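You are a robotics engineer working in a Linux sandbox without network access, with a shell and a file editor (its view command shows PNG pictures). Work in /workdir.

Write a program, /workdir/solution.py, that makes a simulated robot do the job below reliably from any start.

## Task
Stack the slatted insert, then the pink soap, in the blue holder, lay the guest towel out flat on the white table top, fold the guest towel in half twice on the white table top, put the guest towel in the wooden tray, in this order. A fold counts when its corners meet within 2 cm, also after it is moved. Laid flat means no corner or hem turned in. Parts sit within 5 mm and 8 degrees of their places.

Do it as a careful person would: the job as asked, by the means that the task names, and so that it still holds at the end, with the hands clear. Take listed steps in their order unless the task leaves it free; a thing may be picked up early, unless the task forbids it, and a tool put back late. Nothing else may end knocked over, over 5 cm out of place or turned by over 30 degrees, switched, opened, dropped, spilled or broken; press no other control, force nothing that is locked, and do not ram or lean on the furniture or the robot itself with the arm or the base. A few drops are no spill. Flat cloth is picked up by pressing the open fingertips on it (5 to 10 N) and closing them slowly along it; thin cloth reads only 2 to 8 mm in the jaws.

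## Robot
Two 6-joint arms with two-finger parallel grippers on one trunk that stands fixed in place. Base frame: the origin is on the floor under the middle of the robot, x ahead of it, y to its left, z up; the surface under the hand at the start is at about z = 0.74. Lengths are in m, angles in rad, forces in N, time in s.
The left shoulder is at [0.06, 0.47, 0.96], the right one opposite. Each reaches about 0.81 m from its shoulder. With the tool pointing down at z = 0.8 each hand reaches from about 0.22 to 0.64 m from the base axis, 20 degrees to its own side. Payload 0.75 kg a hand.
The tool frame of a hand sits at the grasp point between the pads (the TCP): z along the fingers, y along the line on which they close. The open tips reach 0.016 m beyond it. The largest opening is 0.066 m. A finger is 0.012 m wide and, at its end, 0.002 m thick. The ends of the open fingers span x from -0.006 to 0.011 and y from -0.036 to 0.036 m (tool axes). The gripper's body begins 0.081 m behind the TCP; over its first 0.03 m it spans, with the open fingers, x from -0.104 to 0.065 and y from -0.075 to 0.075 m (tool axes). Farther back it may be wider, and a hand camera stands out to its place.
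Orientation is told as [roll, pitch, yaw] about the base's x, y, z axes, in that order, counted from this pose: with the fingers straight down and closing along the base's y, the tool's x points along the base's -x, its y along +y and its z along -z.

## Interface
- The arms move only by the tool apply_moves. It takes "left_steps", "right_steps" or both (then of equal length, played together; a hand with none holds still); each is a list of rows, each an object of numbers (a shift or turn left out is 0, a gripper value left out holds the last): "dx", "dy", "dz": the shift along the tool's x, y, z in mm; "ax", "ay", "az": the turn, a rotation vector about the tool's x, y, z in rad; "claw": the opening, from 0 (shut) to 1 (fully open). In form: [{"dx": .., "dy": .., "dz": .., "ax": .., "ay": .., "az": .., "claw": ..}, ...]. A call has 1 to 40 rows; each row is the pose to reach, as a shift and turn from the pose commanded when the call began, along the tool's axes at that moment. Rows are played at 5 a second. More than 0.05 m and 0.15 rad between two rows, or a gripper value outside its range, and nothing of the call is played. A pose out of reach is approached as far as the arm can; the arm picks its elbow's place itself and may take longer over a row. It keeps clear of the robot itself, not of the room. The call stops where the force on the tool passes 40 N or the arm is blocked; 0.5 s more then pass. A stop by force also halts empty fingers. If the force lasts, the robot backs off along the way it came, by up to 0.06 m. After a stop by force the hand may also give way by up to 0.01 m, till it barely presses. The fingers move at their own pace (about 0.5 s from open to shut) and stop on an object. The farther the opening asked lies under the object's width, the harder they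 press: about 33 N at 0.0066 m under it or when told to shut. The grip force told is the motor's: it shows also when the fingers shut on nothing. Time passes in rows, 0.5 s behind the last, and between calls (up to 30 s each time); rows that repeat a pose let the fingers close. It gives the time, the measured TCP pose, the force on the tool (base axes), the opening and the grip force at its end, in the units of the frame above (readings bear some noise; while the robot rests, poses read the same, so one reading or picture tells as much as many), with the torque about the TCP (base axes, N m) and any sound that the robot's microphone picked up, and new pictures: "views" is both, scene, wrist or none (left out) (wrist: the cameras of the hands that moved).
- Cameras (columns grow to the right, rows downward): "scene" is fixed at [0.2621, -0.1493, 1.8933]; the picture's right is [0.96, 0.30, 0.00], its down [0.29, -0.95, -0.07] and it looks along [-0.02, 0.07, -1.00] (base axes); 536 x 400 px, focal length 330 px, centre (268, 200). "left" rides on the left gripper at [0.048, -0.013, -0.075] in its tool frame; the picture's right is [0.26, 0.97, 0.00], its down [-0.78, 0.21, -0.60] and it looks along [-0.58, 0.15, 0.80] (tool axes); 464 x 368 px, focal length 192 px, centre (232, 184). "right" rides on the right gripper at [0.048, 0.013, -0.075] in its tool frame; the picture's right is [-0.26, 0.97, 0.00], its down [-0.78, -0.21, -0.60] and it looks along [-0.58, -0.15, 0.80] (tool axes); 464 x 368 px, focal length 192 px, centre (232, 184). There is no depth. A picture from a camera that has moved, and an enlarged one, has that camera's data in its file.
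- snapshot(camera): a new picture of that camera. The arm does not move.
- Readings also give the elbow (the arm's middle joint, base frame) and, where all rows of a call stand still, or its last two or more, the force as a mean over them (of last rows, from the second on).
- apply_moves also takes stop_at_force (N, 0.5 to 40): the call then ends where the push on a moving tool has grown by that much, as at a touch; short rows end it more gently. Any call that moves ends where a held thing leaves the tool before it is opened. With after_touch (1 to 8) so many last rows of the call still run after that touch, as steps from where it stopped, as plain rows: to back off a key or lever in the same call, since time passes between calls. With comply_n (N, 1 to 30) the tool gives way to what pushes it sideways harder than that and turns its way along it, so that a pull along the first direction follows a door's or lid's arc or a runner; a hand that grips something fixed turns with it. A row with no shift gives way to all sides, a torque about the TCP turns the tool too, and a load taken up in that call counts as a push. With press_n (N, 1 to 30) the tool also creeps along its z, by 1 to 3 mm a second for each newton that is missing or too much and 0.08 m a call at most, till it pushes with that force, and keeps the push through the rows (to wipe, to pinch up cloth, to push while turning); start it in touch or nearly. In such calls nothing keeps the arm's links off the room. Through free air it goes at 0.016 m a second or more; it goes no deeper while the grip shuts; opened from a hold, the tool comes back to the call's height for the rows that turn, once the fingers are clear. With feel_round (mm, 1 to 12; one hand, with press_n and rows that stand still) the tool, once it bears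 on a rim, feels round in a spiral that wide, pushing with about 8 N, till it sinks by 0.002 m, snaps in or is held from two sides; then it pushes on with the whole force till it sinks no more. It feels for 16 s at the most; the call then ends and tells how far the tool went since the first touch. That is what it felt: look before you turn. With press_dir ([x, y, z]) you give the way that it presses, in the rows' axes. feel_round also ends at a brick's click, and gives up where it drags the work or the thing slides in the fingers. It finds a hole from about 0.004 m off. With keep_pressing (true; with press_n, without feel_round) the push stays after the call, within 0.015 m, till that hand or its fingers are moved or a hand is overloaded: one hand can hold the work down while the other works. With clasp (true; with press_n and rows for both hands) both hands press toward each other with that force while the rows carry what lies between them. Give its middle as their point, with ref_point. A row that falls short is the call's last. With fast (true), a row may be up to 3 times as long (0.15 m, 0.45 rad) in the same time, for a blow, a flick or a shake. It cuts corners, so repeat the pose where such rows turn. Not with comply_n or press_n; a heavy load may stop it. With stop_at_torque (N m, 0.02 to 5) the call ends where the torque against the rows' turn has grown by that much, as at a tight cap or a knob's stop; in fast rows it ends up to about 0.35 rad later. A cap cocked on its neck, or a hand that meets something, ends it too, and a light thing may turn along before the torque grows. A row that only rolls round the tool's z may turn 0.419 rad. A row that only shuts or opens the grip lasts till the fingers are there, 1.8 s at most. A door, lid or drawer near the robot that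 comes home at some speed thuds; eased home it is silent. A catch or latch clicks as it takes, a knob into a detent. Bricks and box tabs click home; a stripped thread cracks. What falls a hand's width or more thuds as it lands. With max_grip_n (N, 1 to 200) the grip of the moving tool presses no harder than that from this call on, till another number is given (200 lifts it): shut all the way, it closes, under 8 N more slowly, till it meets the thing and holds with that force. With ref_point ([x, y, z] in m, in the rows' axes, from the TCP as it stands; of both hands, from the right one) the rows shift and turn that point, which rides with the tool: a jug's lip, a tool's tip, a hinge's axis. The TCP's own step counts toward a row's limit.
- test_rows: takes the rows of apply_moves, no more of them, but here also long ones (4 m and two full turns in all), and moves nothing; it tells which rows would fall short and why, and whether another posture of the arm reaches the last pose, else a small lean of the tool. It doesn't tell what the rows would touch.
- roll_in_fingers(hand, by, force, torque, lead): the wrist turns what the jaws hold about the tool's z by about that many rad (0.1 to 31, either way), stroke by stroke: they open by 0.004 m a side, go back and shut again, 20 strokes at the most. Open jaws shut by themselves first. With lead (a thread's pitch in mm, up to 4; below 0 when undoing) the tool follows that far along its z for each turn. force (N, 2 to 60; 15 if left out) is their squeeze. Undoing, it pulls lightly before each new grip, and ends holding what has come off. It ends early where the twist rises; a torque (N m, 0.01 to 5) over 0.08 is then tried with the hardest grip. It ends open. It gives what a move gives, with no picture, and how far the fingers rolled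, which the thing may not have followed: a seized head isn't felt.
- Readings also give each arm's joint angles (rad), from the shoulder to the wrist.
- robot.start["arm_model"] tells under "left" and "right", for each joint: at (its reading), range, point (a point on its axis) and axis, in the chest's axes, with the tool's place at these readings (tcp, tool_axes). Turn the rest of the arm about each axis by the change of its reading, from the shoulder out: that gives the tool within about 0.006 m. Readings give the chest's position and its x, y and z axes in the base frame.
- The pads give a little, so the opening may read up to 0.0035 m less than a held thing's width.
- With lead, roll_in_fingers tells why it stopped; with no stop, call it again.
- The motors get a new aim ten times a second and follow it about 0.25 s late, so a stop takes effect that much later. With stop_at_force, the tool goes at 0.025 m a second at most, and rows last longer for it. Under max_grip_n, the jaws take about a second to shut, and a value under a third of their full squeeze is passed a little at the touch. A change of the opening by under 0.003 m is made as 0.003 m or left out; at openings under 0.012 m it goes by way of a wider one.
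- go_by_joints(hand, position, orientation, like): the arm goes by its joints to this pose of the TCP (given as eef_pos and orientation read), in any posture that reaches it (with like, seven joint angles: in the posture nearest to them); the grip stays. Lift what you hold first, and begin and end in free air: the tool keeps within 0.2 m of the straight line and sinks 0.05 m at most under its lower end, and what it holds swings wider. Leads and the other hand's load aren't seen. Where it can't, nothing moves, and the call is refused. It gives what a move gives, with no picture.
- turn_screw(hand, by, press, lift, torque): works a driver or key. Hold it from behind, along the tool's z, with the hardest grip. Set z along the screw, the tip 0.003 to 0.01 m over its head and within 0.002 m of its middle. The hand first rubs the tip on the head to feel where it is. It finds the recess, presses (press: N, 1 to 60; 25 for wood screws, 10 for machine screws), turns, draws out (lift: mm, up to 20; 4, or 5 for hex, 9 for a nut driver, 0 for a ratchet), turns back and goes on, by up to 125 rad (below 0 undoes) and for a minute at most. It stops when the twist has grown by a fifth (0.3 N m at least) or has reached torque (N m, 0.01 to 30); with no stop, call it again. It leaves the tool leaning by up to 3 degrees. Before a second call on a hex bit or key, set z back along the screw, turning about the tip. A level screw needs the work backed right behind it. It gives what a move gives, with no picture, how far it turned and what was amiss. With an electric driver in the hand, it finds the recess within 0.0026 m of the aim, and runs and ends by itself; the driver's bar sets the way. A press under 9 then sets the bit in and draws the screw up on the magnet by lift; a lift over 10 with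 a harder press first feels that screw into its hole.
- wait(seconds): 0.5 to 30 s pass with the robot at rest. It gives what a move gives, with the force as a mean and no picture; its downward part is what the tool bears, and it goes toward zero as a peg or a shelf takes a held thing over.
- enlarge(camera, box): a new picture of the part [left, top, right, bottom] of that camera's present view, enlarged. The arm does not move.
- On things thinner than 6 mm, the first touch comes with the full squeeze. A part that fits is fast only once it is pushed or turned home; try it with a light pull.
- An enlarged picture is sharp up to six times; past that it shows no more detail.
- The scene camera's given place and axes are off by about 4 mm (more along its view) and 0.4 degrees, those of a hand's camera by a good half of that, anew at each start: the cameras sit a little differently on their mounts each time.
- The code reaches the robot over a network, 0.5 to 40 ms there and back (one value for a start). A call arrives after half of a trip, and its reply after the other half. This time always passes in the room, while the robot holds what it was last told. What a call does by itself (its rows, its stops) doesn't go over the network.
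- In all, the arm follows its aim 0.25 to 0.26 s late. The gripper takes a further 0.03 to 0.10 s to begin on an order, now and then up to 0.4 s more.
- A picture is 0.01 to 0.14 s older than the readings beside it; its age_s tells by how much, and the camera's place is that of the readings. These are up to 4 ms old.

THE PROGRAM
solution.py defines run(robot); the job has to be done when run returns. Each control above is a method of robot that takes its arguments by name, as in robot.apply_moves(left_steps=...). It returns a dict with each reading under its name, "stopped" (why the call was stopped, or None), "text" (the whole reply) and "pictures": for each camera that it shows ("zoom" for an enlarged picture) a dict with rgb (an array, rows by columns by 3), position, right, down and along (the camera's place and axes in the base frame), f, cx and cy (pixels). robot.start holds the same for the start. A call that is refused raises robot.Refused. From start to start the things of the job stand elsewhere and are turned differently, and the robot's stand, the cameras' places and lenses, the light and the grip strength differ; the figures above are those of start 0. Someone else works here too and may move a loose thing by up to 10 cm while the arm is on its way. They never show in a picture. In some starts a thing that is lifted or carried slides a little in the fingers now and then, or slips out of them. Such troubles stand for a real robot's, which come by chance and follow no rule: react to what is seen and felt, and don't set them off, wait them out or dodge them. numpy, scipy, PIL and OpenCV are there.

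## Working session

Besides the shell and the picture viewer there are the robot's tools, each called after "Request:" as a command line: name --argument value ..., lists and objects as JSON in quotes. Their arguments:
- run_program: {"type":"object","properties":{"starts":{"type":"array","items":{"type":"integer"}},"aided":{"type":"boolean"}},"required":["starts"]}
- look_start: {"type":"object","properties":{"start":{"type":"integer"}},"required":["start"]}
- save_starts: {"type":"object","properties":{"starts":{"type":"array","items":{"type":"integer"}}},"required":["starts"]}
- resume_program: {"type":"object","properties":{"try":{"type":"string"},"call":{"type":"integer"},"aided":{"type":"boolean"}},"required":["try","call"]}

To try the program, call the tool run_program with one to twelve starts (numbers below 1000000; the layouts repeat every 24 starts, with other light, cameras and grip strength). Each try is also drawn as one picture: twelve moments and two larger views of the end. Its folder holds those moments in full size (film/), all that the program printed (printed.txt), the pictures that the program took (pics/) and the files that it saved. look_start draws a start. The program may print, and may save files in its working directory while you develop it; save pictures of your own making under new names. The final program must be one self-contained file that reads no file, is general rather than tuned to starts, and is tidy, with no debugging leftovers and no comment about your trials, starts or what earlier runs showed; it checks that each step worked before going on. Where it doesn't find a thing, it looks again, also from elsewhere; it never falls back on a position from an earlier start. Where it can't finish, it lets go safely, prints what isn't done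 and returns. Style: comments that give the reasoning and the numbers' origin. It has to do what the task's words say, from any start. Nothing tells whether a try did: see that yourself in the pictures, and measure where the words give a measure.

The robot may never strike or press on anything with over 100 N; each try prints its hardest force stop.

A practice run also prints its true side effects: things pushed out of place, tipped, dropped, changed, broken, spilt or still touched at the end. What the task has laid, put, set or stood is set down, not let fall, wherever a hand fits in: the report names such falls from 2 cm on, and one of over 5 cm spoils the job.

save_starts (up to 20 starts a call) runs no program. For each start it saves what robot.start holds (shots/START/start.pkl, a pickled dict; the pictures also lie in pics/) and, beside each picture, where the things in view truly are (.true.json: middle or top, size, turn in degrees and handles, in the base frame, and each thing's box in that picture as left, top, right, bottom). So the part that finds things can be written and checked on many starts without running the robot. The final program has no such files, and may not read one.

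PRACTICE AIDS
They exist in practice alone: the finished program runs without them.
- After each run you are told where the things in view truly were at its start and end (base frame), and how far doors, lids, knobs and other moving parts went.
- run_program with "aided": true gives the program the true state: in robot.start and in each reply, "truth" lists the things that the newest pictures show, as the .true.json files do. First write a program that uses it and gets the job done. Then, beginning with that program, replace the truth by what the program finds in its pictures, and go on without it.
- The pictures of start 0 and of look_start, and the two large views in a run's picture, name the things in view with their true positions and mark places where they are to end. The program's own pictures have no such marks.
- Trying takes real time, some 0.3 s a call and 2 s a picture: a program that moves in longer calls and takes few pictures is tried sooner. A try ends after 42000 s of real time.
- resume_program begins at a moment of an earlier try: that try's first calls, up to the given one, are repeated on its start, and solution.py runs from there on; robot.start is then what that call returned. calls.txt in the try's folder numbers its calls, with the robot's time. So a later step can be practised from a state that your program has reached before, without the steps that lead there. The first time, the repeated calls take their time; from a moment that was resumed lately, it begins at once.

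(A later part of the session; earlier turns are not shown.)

```bash
cd /workdir; wc -l dev/parts/*; cat dev/parts/5_towel.py
```

```text
  110 dev/parts/1_head.py
  254 dev/parts/2_motion.py
  307 dev/parts/3_vision.py
  204 dev/parts/4_stack.py
  435 dev/parts/5_towel.py
   43 dev/parts/6_main.py
   64 dev/parts/9_debug.py
 1417 total
# ------------------------------------------------------------------ the towel

Tip = namedtuple('Tip', 'xy inward angle')
HALF_SPAN = 0.185  # of the hands on a long side: taut enough to hang flat, and too slack to draw a ridge in the hem
CORNER_DEPTH = 0.015  # a pinch nearer to the corner loses it, a deeper one leaves a kink


def tips(cloth):
    """The corners of an outline that are sharper than 115 degrees, judged over 25 mm to either side."""
    outline = cloth.outline
    back, ahead = np.roll(outline, 12, 0) - outline, np.roll(outline, -12, 0) - outline
    angles = np.arctan2(cross(ahead, back), np.sum(ahead * back, 1)) % (2 * np.pi)
    sharpest = np.min([np.roll(angles, k) for k in range(-12, 13)], 0)
    return [Tip(outline[k], heading(ahead[k]) + angles[k] / 2, angles[k])
            for k in np.flatnonzero((angles == sharpest) & (angles < 2.0))]


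def hem_contrast(cloth, a, b):
    """How clearly an edge shows along the middle of the way from a to about b, where it shows least."""
    share, normal = np.linspace(0.3, 0.7, 30)[:, None], across(heading(b - a))
    bows, skews = (g.reshape(-1, 1, 1) for g in np.meshgrid(np.linspace(-0.012, 0.012, 9), np.linspace(-0.03, 0.03, 21)))
    lines = a + share * (b - a) + (4 * share * (1 - share) * bows + share * skews) * normal
    light = [cloth.view.sample(cloth.view.light, lines + normal * side, cloth.z) for side in (-0.003, 0, 0.003)]
    return np.nan_to_num(np.ptp(np.reshape(light, (3, -1, 6, 5)).mean(3), axis=0)).min(1).max()


def lies_flat(cloth):
    """Whether the outline is the whole rectangle: full in area, with no side short and no corner missing."""
    corners = quadrangle(cloth.outline)
    sides = np.linalg.norm(np.roll(corners, -1, 0) - corners, axis=1)
    missing = cKDTree(cloth.outline).query(corners)[0]
    log('  sides', mm(sides), mm(missing))  #D
    return (area(cloth.outline) > 0.96 * TOWEL_LENGTH * TOWEL_WIDTH and missing.max() < 0.010 and
            np.all(sides > np.tile([TOWEL_LENGTH - 0.018, TOWEL_WIDTH - 0.008], 2)))


def lies_folded(cloth, folds):
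    """Whether the outline has the size of so many clean folds. Corners that miss each other add
    half of the miss to the size across the crease, and all of it to the size along the crease."""
    _, length, width = bounding_box(cloth.outline)
    least, most = {1: ((0.385, 0.125), (0.416, 0.155)), 2: ((0.180, 0.125), (0.215, 0.165))}[folds]
    return least[0] < length < most[0] and least[1] < width < most[1] and area(cloth.outline) > 0.85 * length * width


def prongs(view, corner):
    """Seen from the side, each layer of a folded corner ends in an upright edge, 4 mm tall like the cloth.
    Gives the direction across the line of sight, and the reach in that direction and the height of each such edge."""
    out, pitch = across(heading(corner - view.origin[:2])), 0.00025
    steps = np.arange(-0.04, 0.04, pitch)
    reach, height = np.meshgrid(steps, TABLE_Z + 0.015 + steps)
    mask = view.sample(view.mask('towel'), corner + reach[..., None] * out, height[..., None]) > 0.5
    profile = np.where(mask, reach, -1).max(1)
    upright = (abs(np.roll(profile, 2) - np.roll(profile, -2)) < 3.5 * pitch) & (profile > max(profile.max() - 0.026, -0.04))
    rows = np.flatnonzero(upright)
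    edges = [run for run in np.split(rows, np.flatnonzero(np.diff(rows) > 1) + 1) if len(run) * pitch > 0.001]
    layers = [part for run in edges for part in np.array_split(run, int(len(run) * pitch / 0.004 + 0.8))]
    return out, [(profile[part].mean(), steps[part].mean()) for part in layers]


def triangulated(sights, count):
    """Where so many corners lie against each other, from the prongs of those three sights that agree best; None if none do."""
    best = 0.0015, None
    for three in combinations([sight for sight in sights if len(sight[1]) < 7], 3):
        outs = np.array([out for out, _ in three])
        for choice in product(*(combinations(seen, count) for _, seen in three)):
            reach, height = np.moveaxis(choice - np.mean(choice, 1, keepdims=True), 2, 0)
            places = np.linalg.pinv(outs) @ reach
            misfit = abs(outs @ places - reach).max() * 2 + np.ptp(height, axis=0).max() / 4
            if misfit < best[0]:
                best = misfit, places.T
    log('  prongs', [len(s[1]) for s in sights], count, best[0] * 1000, best[1] is not None and mm(best[1][1:] - best[1][0]))  #D
    return best[1]


def nipping_pose(xy, z, way, gap):
    """Pointing along a way as flatly as the gripper's body allows, one finger over the other, with the lower tip at that place."""
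    half, lean = gap / 2 + 0.002, 0.9
    return pose(xy + along(way) * half * np.cos(lean), z + half * np.sin(lean), way - np.pi / 2, along(way) * lean)


class Towel:
    """Spreads, folds and stows the towel. It is worked with its long sides along y, where both hands reach it."""

    def __init__(self, arms, eyes):
        self.arms, self.eyes = arms, eyes
        self.tray = eyes.find(['tray'], ['tray'])['tray']
        self.middle = max(shell('tray', self.tray, 0)[:, 1].max() + TOWEL_LENGTH / 2 + 0.03, 0.0)
        self.near = max(0.255, eyes.near_edge + 0.012)  # nearer than that, the grippers would meet the robot's platform
        self.stack = None  # where the holder stands
        self.last_held = None
        self.folds = 0
        self.facing = 0.0  # about where the open end of the twice folded towel points
        log('zone', self.middle, self.near, eyes.left_edge)  #D

    def needs(self, holder, slack=0.0):
        """Whether a holder at that spot would be in the way of the fingers round the flat towel, or of the towel drawn to the left."""
        x, y, _ = shell('holder', holder, 0).min(0) + slack
        return x < (self.near + 0.33 if y < self.middle + 0.26 else 0.52)

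    def sight_tray(self):
        """Ties the right hand to the map by the tray, from two sides, as cloth is too vague for a first tie."""
        self.tray = self.eyes.find(['tray'], ['tray'])['tray']
        near_end = self.tray[:2] - along(wrap(self.tray[2], np.pi)) * 0.09
        for yaw in (0.0, 1.6):
            self.eyes.hover(RIGHT, pose(near_end, 0, yaw), 'tray', self.tray, height=0.13)
        return True

    def leaning_forward(self, hand, p):
        """The pose, leaning as far as the reach asks in the one way that keeps the fingertips level; or None."""
        leaned = (p + np.r_[0, 0, 0, 0, along(p[3]) * lean] for lean in np.arange(0, 0.7, 0.05))
        return next((q for q in leaned if reachable(hand, shifted(q, *-self.arms.bias[hand][6:]))), None)

    def pinching_pose(self, hand, tip):
        """Front towards the cloth, closing across the corner; where the reach asks for it, the hand
        turns away from its shoulder by up to 0.8 rad. None if that is not enough."""
        xy = tip.xy + along(tip.inward) * CORNER_DEPTH
        out = azimuth(hand, xy)
        if xy[0] < 0.24 or dist(xy, self.stack) < 0.09:
            return None
        yaws = out + np.linspace(np.clip(wrap(tip.inward - out), -2.7, 2.7), 0, 20)
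        poses = (self.leaning_forward(hand, pose(xy, TABLE_Z, yaw)) for yaw in yaws if abs(wrap(yaw - tip.inward)) < 0.8)
        return next((p for p in poses if p is not None), None)

    def approach(self, cloth, poses, gap):
        """Ties the hands to the cloth from above: a camera that leans far sees the edge too glancingly."""
        arms = self.arms
        over = {h: pose(p[:2] - p[4:] * 0.03, p[2] + 0.06, p[3], p[4:] / 3) for h, p in poses.items()}
        arms.move({h: [at_height(p, max(min(arms.aim[h][2], 0.90), 0.83)), p] for h, p in over.items()}, gap=gap)
        for h, p in poses.items():
            self.eyes.tie_to_cloth(h, cloth, p)

    def pinch(self, cloth, poses, layers=1):
        """Presses the open fingertips down, closes them, and makes sure that they hold cloth. A second
        layer comes along only with the full opening and a press that keeps it from sliding under the first."""
        arms, (gap, force, least) = self.arms, (0.059, 6.0, 0.0015) if layers == 1 else (OPEN, 12.0, 0.007)
        self.approach(cloth, poses, gap)
        arms.move({h: shifted(p, dz=0.03) for h, p in poses.items()}, step=0.015)
        arms.move({h: shifted(p, dz=0.007 + 0.011 * np.linalg.norm(p[4:])) for h, p in poses.items()}, step=0.005)
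        arms.bear(poses, force)
        log('  pinch', *[(h[0], mm(p), mm(arms.where(h) - p)[:3], arms.reply[h + '_contact_force'][2]) for h, p in poses.items()])  #D
        arms.jaws(poses, 0.0)
        arms.move({h: shifted(arms.aim[h], dz=0.02) for h in poses}, step=0.01)
        log('  gaps', mm([arms.gap(h) * 10 for h in poses]))  #D
        if any(arms.gap(h) < least for h in poses):
            raise Setback('the pinch did not take the cloth')

    def abreast(self, path, toe, half=HALF_SPAN):
        """Takes both hands side by side through some (x, z), their fronts turned inward by toe."""
        self.arms.move({h: [pose([x, self.middle + half * SIDE[h]], z, -toe * SIDE[h]) for x, z in path] for h in HANDS})

    def release(self, hands=HANDS):
        arms, hands = self.arms, sorted(self.arms.holding & set(hands))
        self.last_held = np.mean([arms.aim[h][:2] for h in hands], 0)
        arms.move({h: at_height(arms.aim[h], min(arms.aim[h][2], 0.775)) for h in hands}, step=0.01)
        arms.jaws(hands, 0.04)
        arms.move({h: shifted(arms.aim[h], dz=0.04) for h in hands}, step=0.01)

    def join_in(self, hand, choose):
        """While one hand holds on, the other pinches the tip that choose finds in a new picture. False if there is none."""
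        for _ in range(3):
            self.arms.park([hand])
            cloth = self.eyes.cloth(TABLE_Z + LAYER)
            check_cloth(cloth)  #D
            tip = cloth and choose(cloth)
            p = tip and self.pinching_pose(hand, tip)
            if p is None:
                break
            with suppress(Setback):
                self.pinch(cloth, {hand: p})
                return True
            self.arms.jaws([hand], OPEN)
        return False

    def take_diagonal(self, cloth):
        """Hangs the towel from a tip and draws it along the table. What trails last is a true corner, and if it lies
        a diagonal away (0.48, less the pinch and some slack), so is the held tip: then the right hand takes it too."""
        arms, middle = self.arms, cloth.outline.mean(0)
        away_from = middle if self.last_held is None else self.last_held
        found = sorted(tips(cloth), key=lambda tip: -dist(tip.xy, away_from))
        choices = ((h, self.pinching_pose(h, tip)) for h in HANDS for tip in found + [Tip(middle, azimuth(h, middle), 0)])
        hand, p = next(((h, p) for h, p in choices if p is not None), (None, None))
        if hand is None:
            raise Setback('the towel is out of reach')
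        self.last_held = p[:2]
        self.pinch(cloth, {hand: p})
        if hand == RIGHT:  # it can only bring the towel over to the left hand
            arms.move({RIGHT: [pose(p, 1.25, 1.2), pose([0.34, 0.0], 1.25, 1.2), pose([0.36, 0.16], 0.79, 1.2)]})
            return False
        path = [(0.34, 0.10, 1.25), (0.32, -0.11, 1.25), (0.32, -0.11, 1.22), (0.35, 0.12, 1.06), (0.39, 0.44, 0.80)]
        arms.move({LEFT: [pose((p[:2] + middle) / 2, 1.05, (p[3] - np.pi / 2) / 2)] + [pose(q, q[2], -np.pi / 2) for q in path]})

        def tail(drawn):
            tip = min(tips(drawn), key=lambda t: t.xy[1], default=None)
            log('  span', tip and (mm(dist(tip.xy, arms.aim[LEFT])), mm(tip.xy), mm(tip.angle)))  #D
            return tip if tip and dist(tip.xy, arms.aim[LEFT]) > 0.44 else None

        return self.join_in(RIGHT, tail)

    def top_peak(self, cloth, hands):
        """Of the two corners that show when the diagonal is laid out, the one on the upper flap, and the hand nearer to it.
        Its long hem shows all the way to the other hand; lifting the lower flap instead would drape the upper one over it."""
        best = 0.065, None, None  # the weave alone gives up to 0.055
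        for hand in hands:
            partner = self.arms.aim[OTHER[hand]][:2]
            for tip in tips(cloth):
                if abs(dist(tip.xy, partner) - TOWEL_LENGTH + 0.02) < 0.025 and abs(tip.xy[0] - partner[0]) > 0.13:
                    contrast = hem_contrast(cloth, tip.xy, partner)
                    log('  peak', hand, mm(tip.xy), mm(dist(tip.xy, partner)), mm(tip.angle), contrast, self.pinching_pose(hand, tip) is not None)  #D
                    if contrast > best[0] and tip.angle < 1.9:
                        best = contrast, hand, tip
        return best[1:]

    def take_long_side(self):
        """Goes from a hold on the diagonal to one on a long side. The lays start with a nearly level stretch
        that brushes the hanging corners back; laying the other way brings the other flap to the top."""
        inward = [(0.45, 1.08), (0.56, 1.06), (0.56, 0.97), (0.51, 0.915), (0.39, 0.895), (0.265, 0.775)]
        outward = [(0.33, 1.08), (0.26, 1.06), (0.26, 0.97), (0.30, 0.915), (0.39, 0.90), (0.52, 0.775)]
        for path in (inward, outward) * 2:
            self.abreast([(x + self.near - 0.255, z) for x, z in path], np.pi / 2, half=0.222)
            cloth = self.eyes.cloth(TABLE_Z + LAYER)
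            check_cloth(cloth)  #D
            hand, tip = self.top_peak(cloth, HANDS) if cloth else (None, None)
            if tip and self.pinching_pose(hand, tip) is not None:
                self.release([hand])
                return self.join_in(hand, lambda laid: self.top_peak(laid, [hand])[1])
        return False

    def lay_out(self, inward):
        """Hangs the towel from the long side that the hands hold, and draws it onto the table behind them."""
        path = [(0.18, 0.95), (0.29, 1.04), (0.29, 1.04), (0.29, 0.99), (0.16, 0.94), (0.02, 0.77), (0.01, 0.752)]
        if inward:
            self.abreast([(self.near + x, z) for x, z in path], np.pi / 4)
        else:
            self.abreast([(self.near + 0.28 - x, z) for x, z in path], 3 * np.pi / 4)

    def side_to_lay_from(self, cloth):
        """For a towel that is nearly open: pinching poses for a long side with two clean corners, and whether it is the near
        one. What was just held is the likelier to be curled, so the other is preferred, unless its hem is tucked under."""
        choices, middle = [], cloth.outline.mean(0)
        full_width = bounding_box(cloth.outline)[2] > TOWEL_WIDTH - 0.008
        for a, b in combinations(sorted(tips(cloth), key=lambda tip: -tip.xy[1]), 2):
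            centre = (a.xy + b.xy) / 2
            if abs(dist(a.xy, b.xy) - TOWEL_LENGTH + 0.008) < 0.018 and dist(centre, middle) > 0.08 and a.xy[1] - b.xy[1] > 0.25:
                poses = {LEFT: self.pinching_pose(LEFT, a), RIGHT: self.pinching_pose(RIGHT, b)}
                log('  pair', mm(a.xy), mm(b.xy), mm(dist(a.xy, b.xy)), a.angle, b.angle, [p is not None for p in poses.values()])  #D
                if all(p is not None for p in poses.values()):
                    fresh = self.last_held is None or dist(centre, self.last_held) > 0.1
                    choices.append((fresh == full_width, poses, centre[0] < middle[0]))
        return max(choices, key=lambda choice: choice[0], default=(0, None, None))[1:]

    def spread(self, cloth):
        poses, near = self.side_to_lay_from(cloth) if area(cloth.outline) > 0.72 * TOWEL_LENGTH * TOWEL_WIDTH else (None, None)
        if poses:
            self.pinch(cloth, poses)
            self.lay_out(inward=near)
        elif self.take_diagonal(cloth) and self.take_long_side():
            self.lay_out(inward=True)
        self.release()

    def far_corners(self, cloth):
        _, _, right, left = quadrangle(cloth.outline)
        back = heading(right - left) - np.pi / 2
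        poses = {h: self.pinching_pose(h, Tip(xy, back + SIDE[h] * np.pi / 4, 0)) for h, xy in zip(HANDS, (left, right))}
        return poses if all(p is not None for p in poses.values()) else None

    def corner_ahead(self, hand):
        """The corner of the lower layer, which a hand's camera sees just beyond the corner that the hand holds."""
        view, aim = self.eyes.view(hand), self.arms.aim[hand]
        edge = np.vstack(view.contours('towel') + [np.zeros((0, 2))])
        seen = view.ground(edge, TABLE_Z + LAYER) - aim[:2]
        seen = seen[(seen[:, 0] > 0.005) & (np.linalg.norm(seen, axis=1) < 0.2)]
        if len(seen) < 20:
            raise Setback('the lower layer does not show')
        return aim[:2] + seen[np.argmax(seen @ [1, SIDE[hand]])]

    def fold_lengthwise(self, cloth, poses):
        """Lifts the far side, lays the lower half down as it hangs, and doubles back over it. A side that is
        simply turned over rolls its hem and springs out by 4 cm; this way the hem stays flat."""
        arms, toe = self.arms, 1.9
        self.pinch(cloth, poses)
        path = [(0.225, 0.82), (0.17, 1.03), (0.30, 1.03), (0.30, 1.03), (0.29, 1.0), (0.26, 0.985), (0.15, 0.98), (0.10, 0.93), (0.08, 0.90)]
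        self.abreast([(self.near + x, z) for x, z in path], toe)
        for stages in ([(-0.118, 0.89), (-0.108, 0.85), (-0.07, 0.82), (-0.05, 0.80)], [(-0.025, 0.775), (-0.005, 0.756)]):
            lower = {h: self.corner_ahead(h) for h in HANDS}
            log('  lower', mm(list(lower.values())), mm(corners())); _S['z'] = corners()[..., -1]  #D
            middle = (lower[LEFT][1] + lower[RIGHT][1]) / 2
            arms.move({h: [pose([lower[h][0] + x, middle + HALF_SPAN * SIDE[h]], z, -toe * SIDE[h]) for x, z in stages]
                       for h in HANDS}, step=0.015)
        self.release()

    def fold_across(self, cloth):
        """Pinches both layers at the middle of the strip's left end, draws the strip to where the left hand
        reaches its other end too, and turns it over like a page, the hand pitching along with the cloth."""
        arms = self.arms
        near_left, near_right, far_right, far_left = quadrangle(cloth.outline)
        left, right = (near_left + far_left) / 2, (near_right + far_right) / 2
        way = heading(right - left)

        def on_strip(end, ahead, z, pitch):  # 6 mm to the free side, which is the flatter one
            return pose(end + along(way) * ahead + across(way) * 0.006, z, way, along(way) * pitch)

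        self.pinch(cloth, {LEFT: on_strip(left, 0.028, TABLE_Z + 0.006, 0.8)}, layers=2)
        way, right = -np.pi / 2, np.array([0.39, 0.11])
        arms.move({LEFT: [on_strip(left, -0.03, 0.78, 0.7), on_strip(right, -0.34, 0.86, 0.4)]})
        drawn = self.eyes.cloth(cloth.z)
        check_cloth(drawn)  #D
        if drawn is None:
            raise Setback('the strip does not show')
        near_left, near_right, far_right, far_left = quadrangle(drawn.outline[drawn.outline[:, 1] < drawn.outline[:, 1].min() + 0.12])
        right, way = (near_right + far_right) / 2, heading(far_right - near_right) - np.pi / 2
        log('  end', mm(right), way, arms.gap(LEFT))  #D
        # Let go 37 mm short, the pleat between the fingers springs open and the end lands on the other.
        arms.move({LEFT: [on_strip(right, *stage) for stage in
                          ((-0.30, 0.88, 0.3), (-0.20, 0.89, -0.2), (-0.12, 0.86, -0.5), (-0.037, 0.79, -0.65))]})
        log('  low', mm(arms.where(LEFT) - arms.aim[LEFT]))  #D
        arms.jaws([LEFT], OPEN)
        arms.move({LEFT: on_strip(right, 0.0, 0.84, -0.45)}, step=0.01)
        arms.move({LEFT: on_strip(right, -0.03, 0.92, 0.0)})

    def shove(self, hand, cloth, goal):
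        """Slides and turns the folded towel under 3 N from the open fingertips; its layers cling together and keep their places."""
        arms, spot = self.arms, bounding_box(cloth.outline)[0]
        turn = wrap(goal[2] - self.open_end(spot))
        yaw = azimuth(hand, spot) - turn / 2
        self.approach(cloth, {hand: pose(spot, TABLE_Z + 0.02, yaw)}, OPEN)
        arms.move({hand: pose(spot, TABLE_Z + 0.028, yaw)}, step=0.006)
        arms.bear([hand], 3.0)
        arms.move({hand: pose(goal, arms.aim[hand][2], yaw + turn)}, step=0.008, force=3.0)
        self.facing = goal[2]
        arms.move({hand: shifted(arms.aim[hand], dz=0.05)}, step=0.015)

    def open_end(self, spot):
        """The heading from the second crease to the end where the four corners lie."""
        return self.facing + wrap(spot[2] - self.facing, np.pi)

    def corner_spread(self, cloth):
        """The greatest distance between the four corners, from low pictures that the left hand takes on an arc round them."""
        arms, (spot, length, width) = self.arms, bounding_box(cloth.outline)
        end, sights = self.open_end(spot), []
        corner = spot[:2] + along(end) * length / 2 + across(end) * width / 2
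        poses = [pose(corner - along(yaw) * 0.22, TABLE_Z + 0.012, yaw, along(yaw) * 0.45) for yaw in end - np.linspace(1.2, 0.55, 4)]
        arms.move({LEFT: pose(poses[0], 0.86, poses[0][3])}, gap=OPEN)
        for p in poses:
            arms.move({LEFT: p}, step=0.015)
            self.eyes.view(LEFT)
            v = self.eyes.view(LEFT, corner, 0.045)
            sights.append(prongs(v, corner, 4))
            with open('low.pkl', 'ab') as o: _pk.dump((_S['n'], v.origin, v.axes, v.white, corner, end, corners()), o)  #D
        arms.move({LEFT: pose(poses[-1], 0.86, poses[-1][3])})
        sights = [sight for sight in sights if sight]
        if len(sights) < 2:
            return np.inf
        found = np.linalg.lstsq(*map(np.array, zip(*sights)), rcond=None)[0].T
        log('  CORNERS', len(sights), mm(found[1:] - found[0]), mm(max(dist(a, b) for a, b in combinations(found, 2))))  #D
        return max(dist(a, b) for a, b in combinations(found, 2))

    def nip(self, cloth, crease, way):
        """Slides the lower finger under the two creases and brings the upper one down on them."""
        arms, gap = self.arms, 0.05
        before = nipping_pose(crease - along(way) * 0.025, TABLE_Z + 0.005, way, gap)
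        arms.move({RIGHT: pose(before, 0.92, before[3], before[4:] / 3)})
        self.approach(cloth, {RIGHT: before}, gap)
        arms.move({RIGHT: shifted(before, dz=0.025)}, step=0.015)
        arms.move({RIGHT: before}, step=0.006)
        arms.settle(RIGHT)
        arms.bear([RIGHT], 0.5)
        table = TABLE_Z + 0.005 + arms.aim[RIGHT][2] - before[2]
        for depth in (0.016, 0.028):
            inside = crease + along(way) * depth
            arms.creep(RIGHT, nipping_pose(inside, table, way, gap), gap)
            for narrower in (0.038, 0.026, 0.016):  # by stages, so that the lower tip stays where it is
                arms.move({RIGHT: nipping_pose(inside, table + 0.002, way, narrower)}, step=0.003, gap=narrower)
            arms.jaws([RIGHT], 0.0)
            log('  nip', arms.gap(RIGHT) * 1000)  #D
            if arms.gap(RIGHT) > 0.0075:  # one crease reads 5 mm, both read 9 to 11
                return
        raise Setback('the jaws did not take all four layers')

    def carry(self, cloth):
        """Draws the towel by its creased long side low over the tray's rim; lifted clear, it would sag and bunch."""
        arms, (spot, _, width) = self.arms, bounding_box(cloth.outline)
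        end, ahead = self.open_end(spot), 0.015  # the open end drags more, so the grip is that much nearer to it
        self.nip(cloth, spot[:2] - across(end) * width / 2 + along(end) * ahead, end + np.pi / 2)
        arms.move({RIGHT: at_height(arms.aim[RIGHT], 0.805)}, step=0.015)
        self.tray = self.eyes.survey('scene', ['tray']).get('tray', self.tray)  # it may have been moved meanwhile
        axis = wrap(self.tray[2], np.pi)

        def over_tray(leftward, z, lean=0.9):
            return pose(self.tray[:2] + along(axis) * ahead + across(axis) * leftward, z, axis, across(axis) * lean)

        arms.move({RIGHT: over_tray(0.17, 0.805)}, step=0.015)
        log('  nip', arms.gap(RIGHT) * 1000)  #D
        if arms.gap(RIGHT) < 0.0055:
            raise Setback('the towel has slipped')
        arms.move({RIGHT: [over_tray(-0.03, 0.80), over_tray(-0.053, 0.775, 0.7)]}, step=0.012)
        arms.jaws([RIGHT], 0.03)
        arms.move({RIGHT: [over_tray(-0.08, 0.80, 0.7), over_tray(-0.10, 0.88, 0.4)]}, step=0.015)

    def step(self):
        """Takes the next step that the towel's look calls for. True once it is seen to lie folded in the tray."""
        cloth = self.eyes.find_cloth(TABLE_Z + LAYER * (1 + self.folds))
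        flat = lies_flat(cloth)
        rel(self.folds)  #D
        if self.folds and not lies_folded(cloth, self.folds):
            self.folds = 0
        if self.folds == 2:
            return self.stow(cloth)
        poses = flat and self.far_corners(cloth)
        if self.folds == 1:
            self.fold_across(cloth)
            self.folds, self.facing = 2, -np.pi / 2
        elif poses:
            self.fold_lengthwise(cloth, poses)
            self.folds = 1
        else:
            self.spread(cloth)
        return False

    def stow(self, cloth):
        self.tray = self.eyes.find(['tray'], ['tray'])['tray']
        spot, axis = bounding_box(cloth.outline)[0], wrap(self.tray[2], np.pi)
        extent = abs((cloth.outline - self.tray[:2]) @ np.array([along(axis), across(axis)]).T).max(0)
        log('  extent', mm(extent), mm(wrap(spot[2] - axis, np.pi)))  #D
        if np.all(extent < np.array(SHAPES['tray'][:2]) / 2 - 0.006):  # inside its 6 mm walls
            return True
        # Both hands reach the start of the carry, and the flat-lying gripper, 15 cm long, fits between towel and tray.
        start = np.r_[0.40, max(0.04, self.tray[1] + (0.34 + (0.40 - self.tray[0]) * np.sin(axis)) / np.cos(axis)), axis / 2]
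        beside = (spot - self.tray)[:2] @ across(axis)
        if abs(beside) < 0.07:
            self.shove(RIGHT, cloth, np.r_[self.tray[:2], axis])
        elif abs(wrap(self.open_end(spot) - start[2])) > 0.4 or spot[1] > start[1] + 0.03 or beside < 0.31:
            self.shove(LEFT if spot[1] > 0 else RIGHT, cloth, start)
        else:
            self.carry(cloth)
        return False
```

```bash
cd /workdir; cat dev/parts/6_main.py; cat dev/parts/9_debug.py; cat dev/x16.py
```

```text
# ------------------------------------------------------------------ the job

def persist(arms, step, tries):
    """Repeats a step till it sees its work done."""
    for _ in range(tries):
        try:
            if step():
                return True
        except (Setback, arms.robot.Refused) as setback:
            print('Setback:', setback)
            log('SETBACK', setback)  #D
            arms.let_go()
    return False


def work(arms):
    """Does the stages in their order, and gives the names of those that are not done."""
    eyes = Eyes(arms)
    towel = Towel(arms, eyes)
    stack = Stack(arms, eyes, towel)
    _S.update(arms=arms, objs=[eyes, towel, stack])  #D
    stages = [('the insert in the holder', lambda: stack.seat('insert'), 12),
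              ('the soap on the insert', lambda: stack.seat('soap'), 12),
              ('sighting the tray', towel.sight_tray, 4),
              ('the towel laid out, folded twice and in the tray', towel.step, 30)]
    undone = [name for name, *_ in dropwhile(lambda stage: persist(arms, *stage[1:]), stages)]
    report()  #D
    at_home = persist(arms, stack.bring_home, 4)
    report()  #D
    if not undone and not persist(arms, lambda: stack.seat('soap', 0.0047), 4):
        undone.append('the soap still in its place')
    return undone if at_home else undone + ['the holder back where it stood']


def run(robot):
    robot = spy(robot)  #D
    arms = Arms(robot)
    try:
        undone = work(arms)
    except (Setback, robot.Refused) as setback:
        undone = [f'the job ({setback})']
    arms.let_go()
    print('Not done: ' + '; '.join(undone) if undone else 'Done.')
import pickle as _pk
np.set_printoptions(precision=3, suppress=True, linewidth=200)
_T, _S = {}, {'t': 0, 'n': 0}
_N = {'holder': 'soap holder', 'insert': 'slatted insert', 'soap': 'guest soap', 'tray': 'wooden tray'}
def mm(v): return (np.asarray(v) * 1000).round().astype(int).tolist()
def log(*a):
    with open('log.txt', 'a') as f: print('%d/%.0f' % (_S['n'], _S['t']), *[round(float(x), 3) if isinstance(x, float) else x for x in a], file=f)
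class spy:
    def __init__(s, r): s.r = r; s.start = r.start; s.Refused = r.Refused
    def __getattr__(s, k):
        def f(**a):
            z = getattr(s.r, k)(**a); _S['n'] += 1; _S['t'] = z.get('time_s', _S['t']); _T.update({t['name']: t for t in z.get('truth') or []})
            for c, p in (z.get('pictures') or {}).items():
                q = {k: v for k, v in p.items() if k != 'rgb'}; q['png'] = cv2.imencode('.jpg', np.asarray(p['rgb'])[..., ::-1], [1, 95])[1]; q['truth'] = z.get('truth')
                with open('pics.pkl', 'ab') as o: _pk.dump((_S['n'], a.get('camera', c), c == 'zoom', q), o)
            a_ = _S.get('arms')
            if a_ and k == 'snapshot':
                with open('state.pkl', 'ab') as o: _pk.dump((_S['n'], {k: v for k, v in vars(a_).items() if k not in ('robot', 'reply')}, [{k: v for k, v in vars(x).items() if k not in ('robot', 'arms', 'eyes', 'towel', 'whole', 'grid')} for x in _S.get('objs', [])]), o)
            return z
        return f
def true(n):
    t = _T.get(_N[n]); return None if t is None else np.r_[t['centre'][:2], np.radians(t['yaw']) + (np.pi / 2 if n == 'tray' else 0)]
def check(camera, best):
    log('survey', camera, *['%s %s %.2f%s' % (n[0], mm(s), sc, '' if true(n) is None else ' e%s' % mm(np.r_[s[:2] - true(n)[:2], wrap(s[2] - true(n)[2], np.pi)])) for n, (s, sc) in best.items()])
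def report():
    if true('holder') is not None:
        print('t%.0f' % _S['t'], *['%s %s z%.3f' % (n, mm(mismatch(true(n), true('holder'))), _T[_N[n]]['centre'][2]) for n in ('insert', 'soap') if true(n) is not None])
def check_cloth(c):
    t = _T.get('guest towel')
    if c: log('cloth', area(c.outline) / TOWEL_LENGTH / TOWEL_WIDTH, mm(bounding_box(c.outline)[0]), mm(bounding_box(c.outline)[1:]), *([] if t is None else ['TRUE', t.get('lies_open'), mm(t['own_corners'])]))
def revive(robot, run=None, call=None):
    robot = spy(robot); arms = Arms(robot); p = Arms.park; Arms.park = lambda *a, **k: None
    eyes = Eyes(arms); Arms.park = p; towel = Towel.__new__(Towel); towel.arms, towel.eyes = arms, eyes; stack = Stack(arms, eyes, towel)
    if run:
        with open(f'/workdir/runs/{run}/state.pkl', 'rb') as f:
            while True:
                n, a, objs = _pk.load(f)
                if n == call: break
        vars(arms).update(a)
        for x, o in zip((eyes, towel, stack), objs): vars(x).update(o)
        _S['n'] += call
    _S.update(arms=arms, objs=[eyes, towel, stack]); return arms, eyes, towel, stack
def corners(): return np.array(_T['guest towel']['own_corners']) if 'guest towel' in _T else np.zeros(1)
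def variant(V):
    import os
    f = '/workdir/dev/counter'; n = int(open(f).read()) if os.path.exists(f) else 0
    open(f, 'w').write(str(n + 1)); return V[n % len(V)]
def rel(tag=''):
    c = corners()
    if c.ndim < 2 or tag == 0: return
    if tag == 1:
        c = np.c_[c, _S.get('z', c[:, 2])][np.argsort(c[:, 1])]; r, l = (p[np.argsort(p[:, 3])][:, :3] for p in (c[:2], c[2:])); log('  FOLD1 right', mm(r[1] - r[0]), 'left', mm(l[1] - l[0])); return
    c = c[np.argsort(c[:, 2])]
    log('  REL', tag, mm(c[0]), mm(c[1:] - c[0]), 'max', mm(max(dist(a, b) for a, b in combinations(c, 2))))
def peek(eyes, h, tag):
    eyes.view(h); eyes.view('scene', eyes.arms.aim[h], .2); log('  peek', tag, mm(eyes.arms.where(h)), mm(eyes.arms.where(h) - eyes.arms.aim[h]), mm(corners()))
def which(robot, points):
    h = next((t for t in robot.start.get('truth') or [] if t['name'] == 'white table top'), None); t = robot.start['time_s']
    def when(p): return next(float(re.findall(r'[\d.]+', l)[1]) for l in open(f'/workdir/runs/{p[0]}/calls.txt') if re.findall(r'\d+', l)[:1] == [str(p[1])])
    import re
    return min(points, key=lambda p: abs(when(p) - t))
def widths(c):
    s, l, w = bounding_box(c.outline); d = (c.outline - s[:2]) @ np.array([along(s[2] % np.pi), across(s[2] % np.pi)]).T
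    log('  widths', mm([np.ptp(d[abs(d[:, 0] - k * (l / 2 - .022)) < .006, 1]) for k in (-1, -.8, -.4, 0, .4, .8, 1)]), mm(l))
PTS = [('155_start10', 234), ('155_start5', 231), ('155_start9', 616), ('155_start18', 350), ('155_start21', 276), ('155_start1', 193), ('155_start4', 273), ('155_start14', 233), ('155_start9', 288)]
def trayviews(towel):
    arms, eyes = towel.arms, towel.eyes
    cloth = eyes.find_cloth(.76); rel(2)
    spot, length, width = bounding_box(cloth.outline); end = towel.open_end(spot)
    corner = spot[:2] + along(end) * length / 2 + across(end) * width / 2
    for k, (a, back, z, lean) in enumerate(((0.2, .17, .045, .45), (0.45, .17, .045, .45), (0.7, .17, .045, .3), (0.95, .17, .05, .2), (1.2, .17, .05, .1), (1.57, .06, .05, 0), (2.2, .06, .05, 0))):
        yaw = end - a
        p = pose(corner - along(yaw) * back, TABLE_Z + z, yaw, along(yaw) * lean)
        if k == 0: arms.move({RIGHT: pose(p, .88, yaw)}, gap=OPEN)
        arms.move({RIGHT: p}, step=.015)
        eyes.view(RIGHT); v = eyes.view(RIGHT, corner, 0.04)
        with open('low.pkl', 'ab') as o: _pk.dump((_S['n'], v.origin, v.axes, v.white, corner, end, corners()), o)
_c = Towel.carry
def carry(self, cloth):
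    self.corner_spread(cloth); self.arms.park(); _c(self, cloth)
Towel.carry = carry
def run(robot):
    arms, eyes, towel, stack = revive(robot, *which(robot, PTS))
    if persist(arms, towel.step, 7 - towel.folds): trayviews(towel)
```

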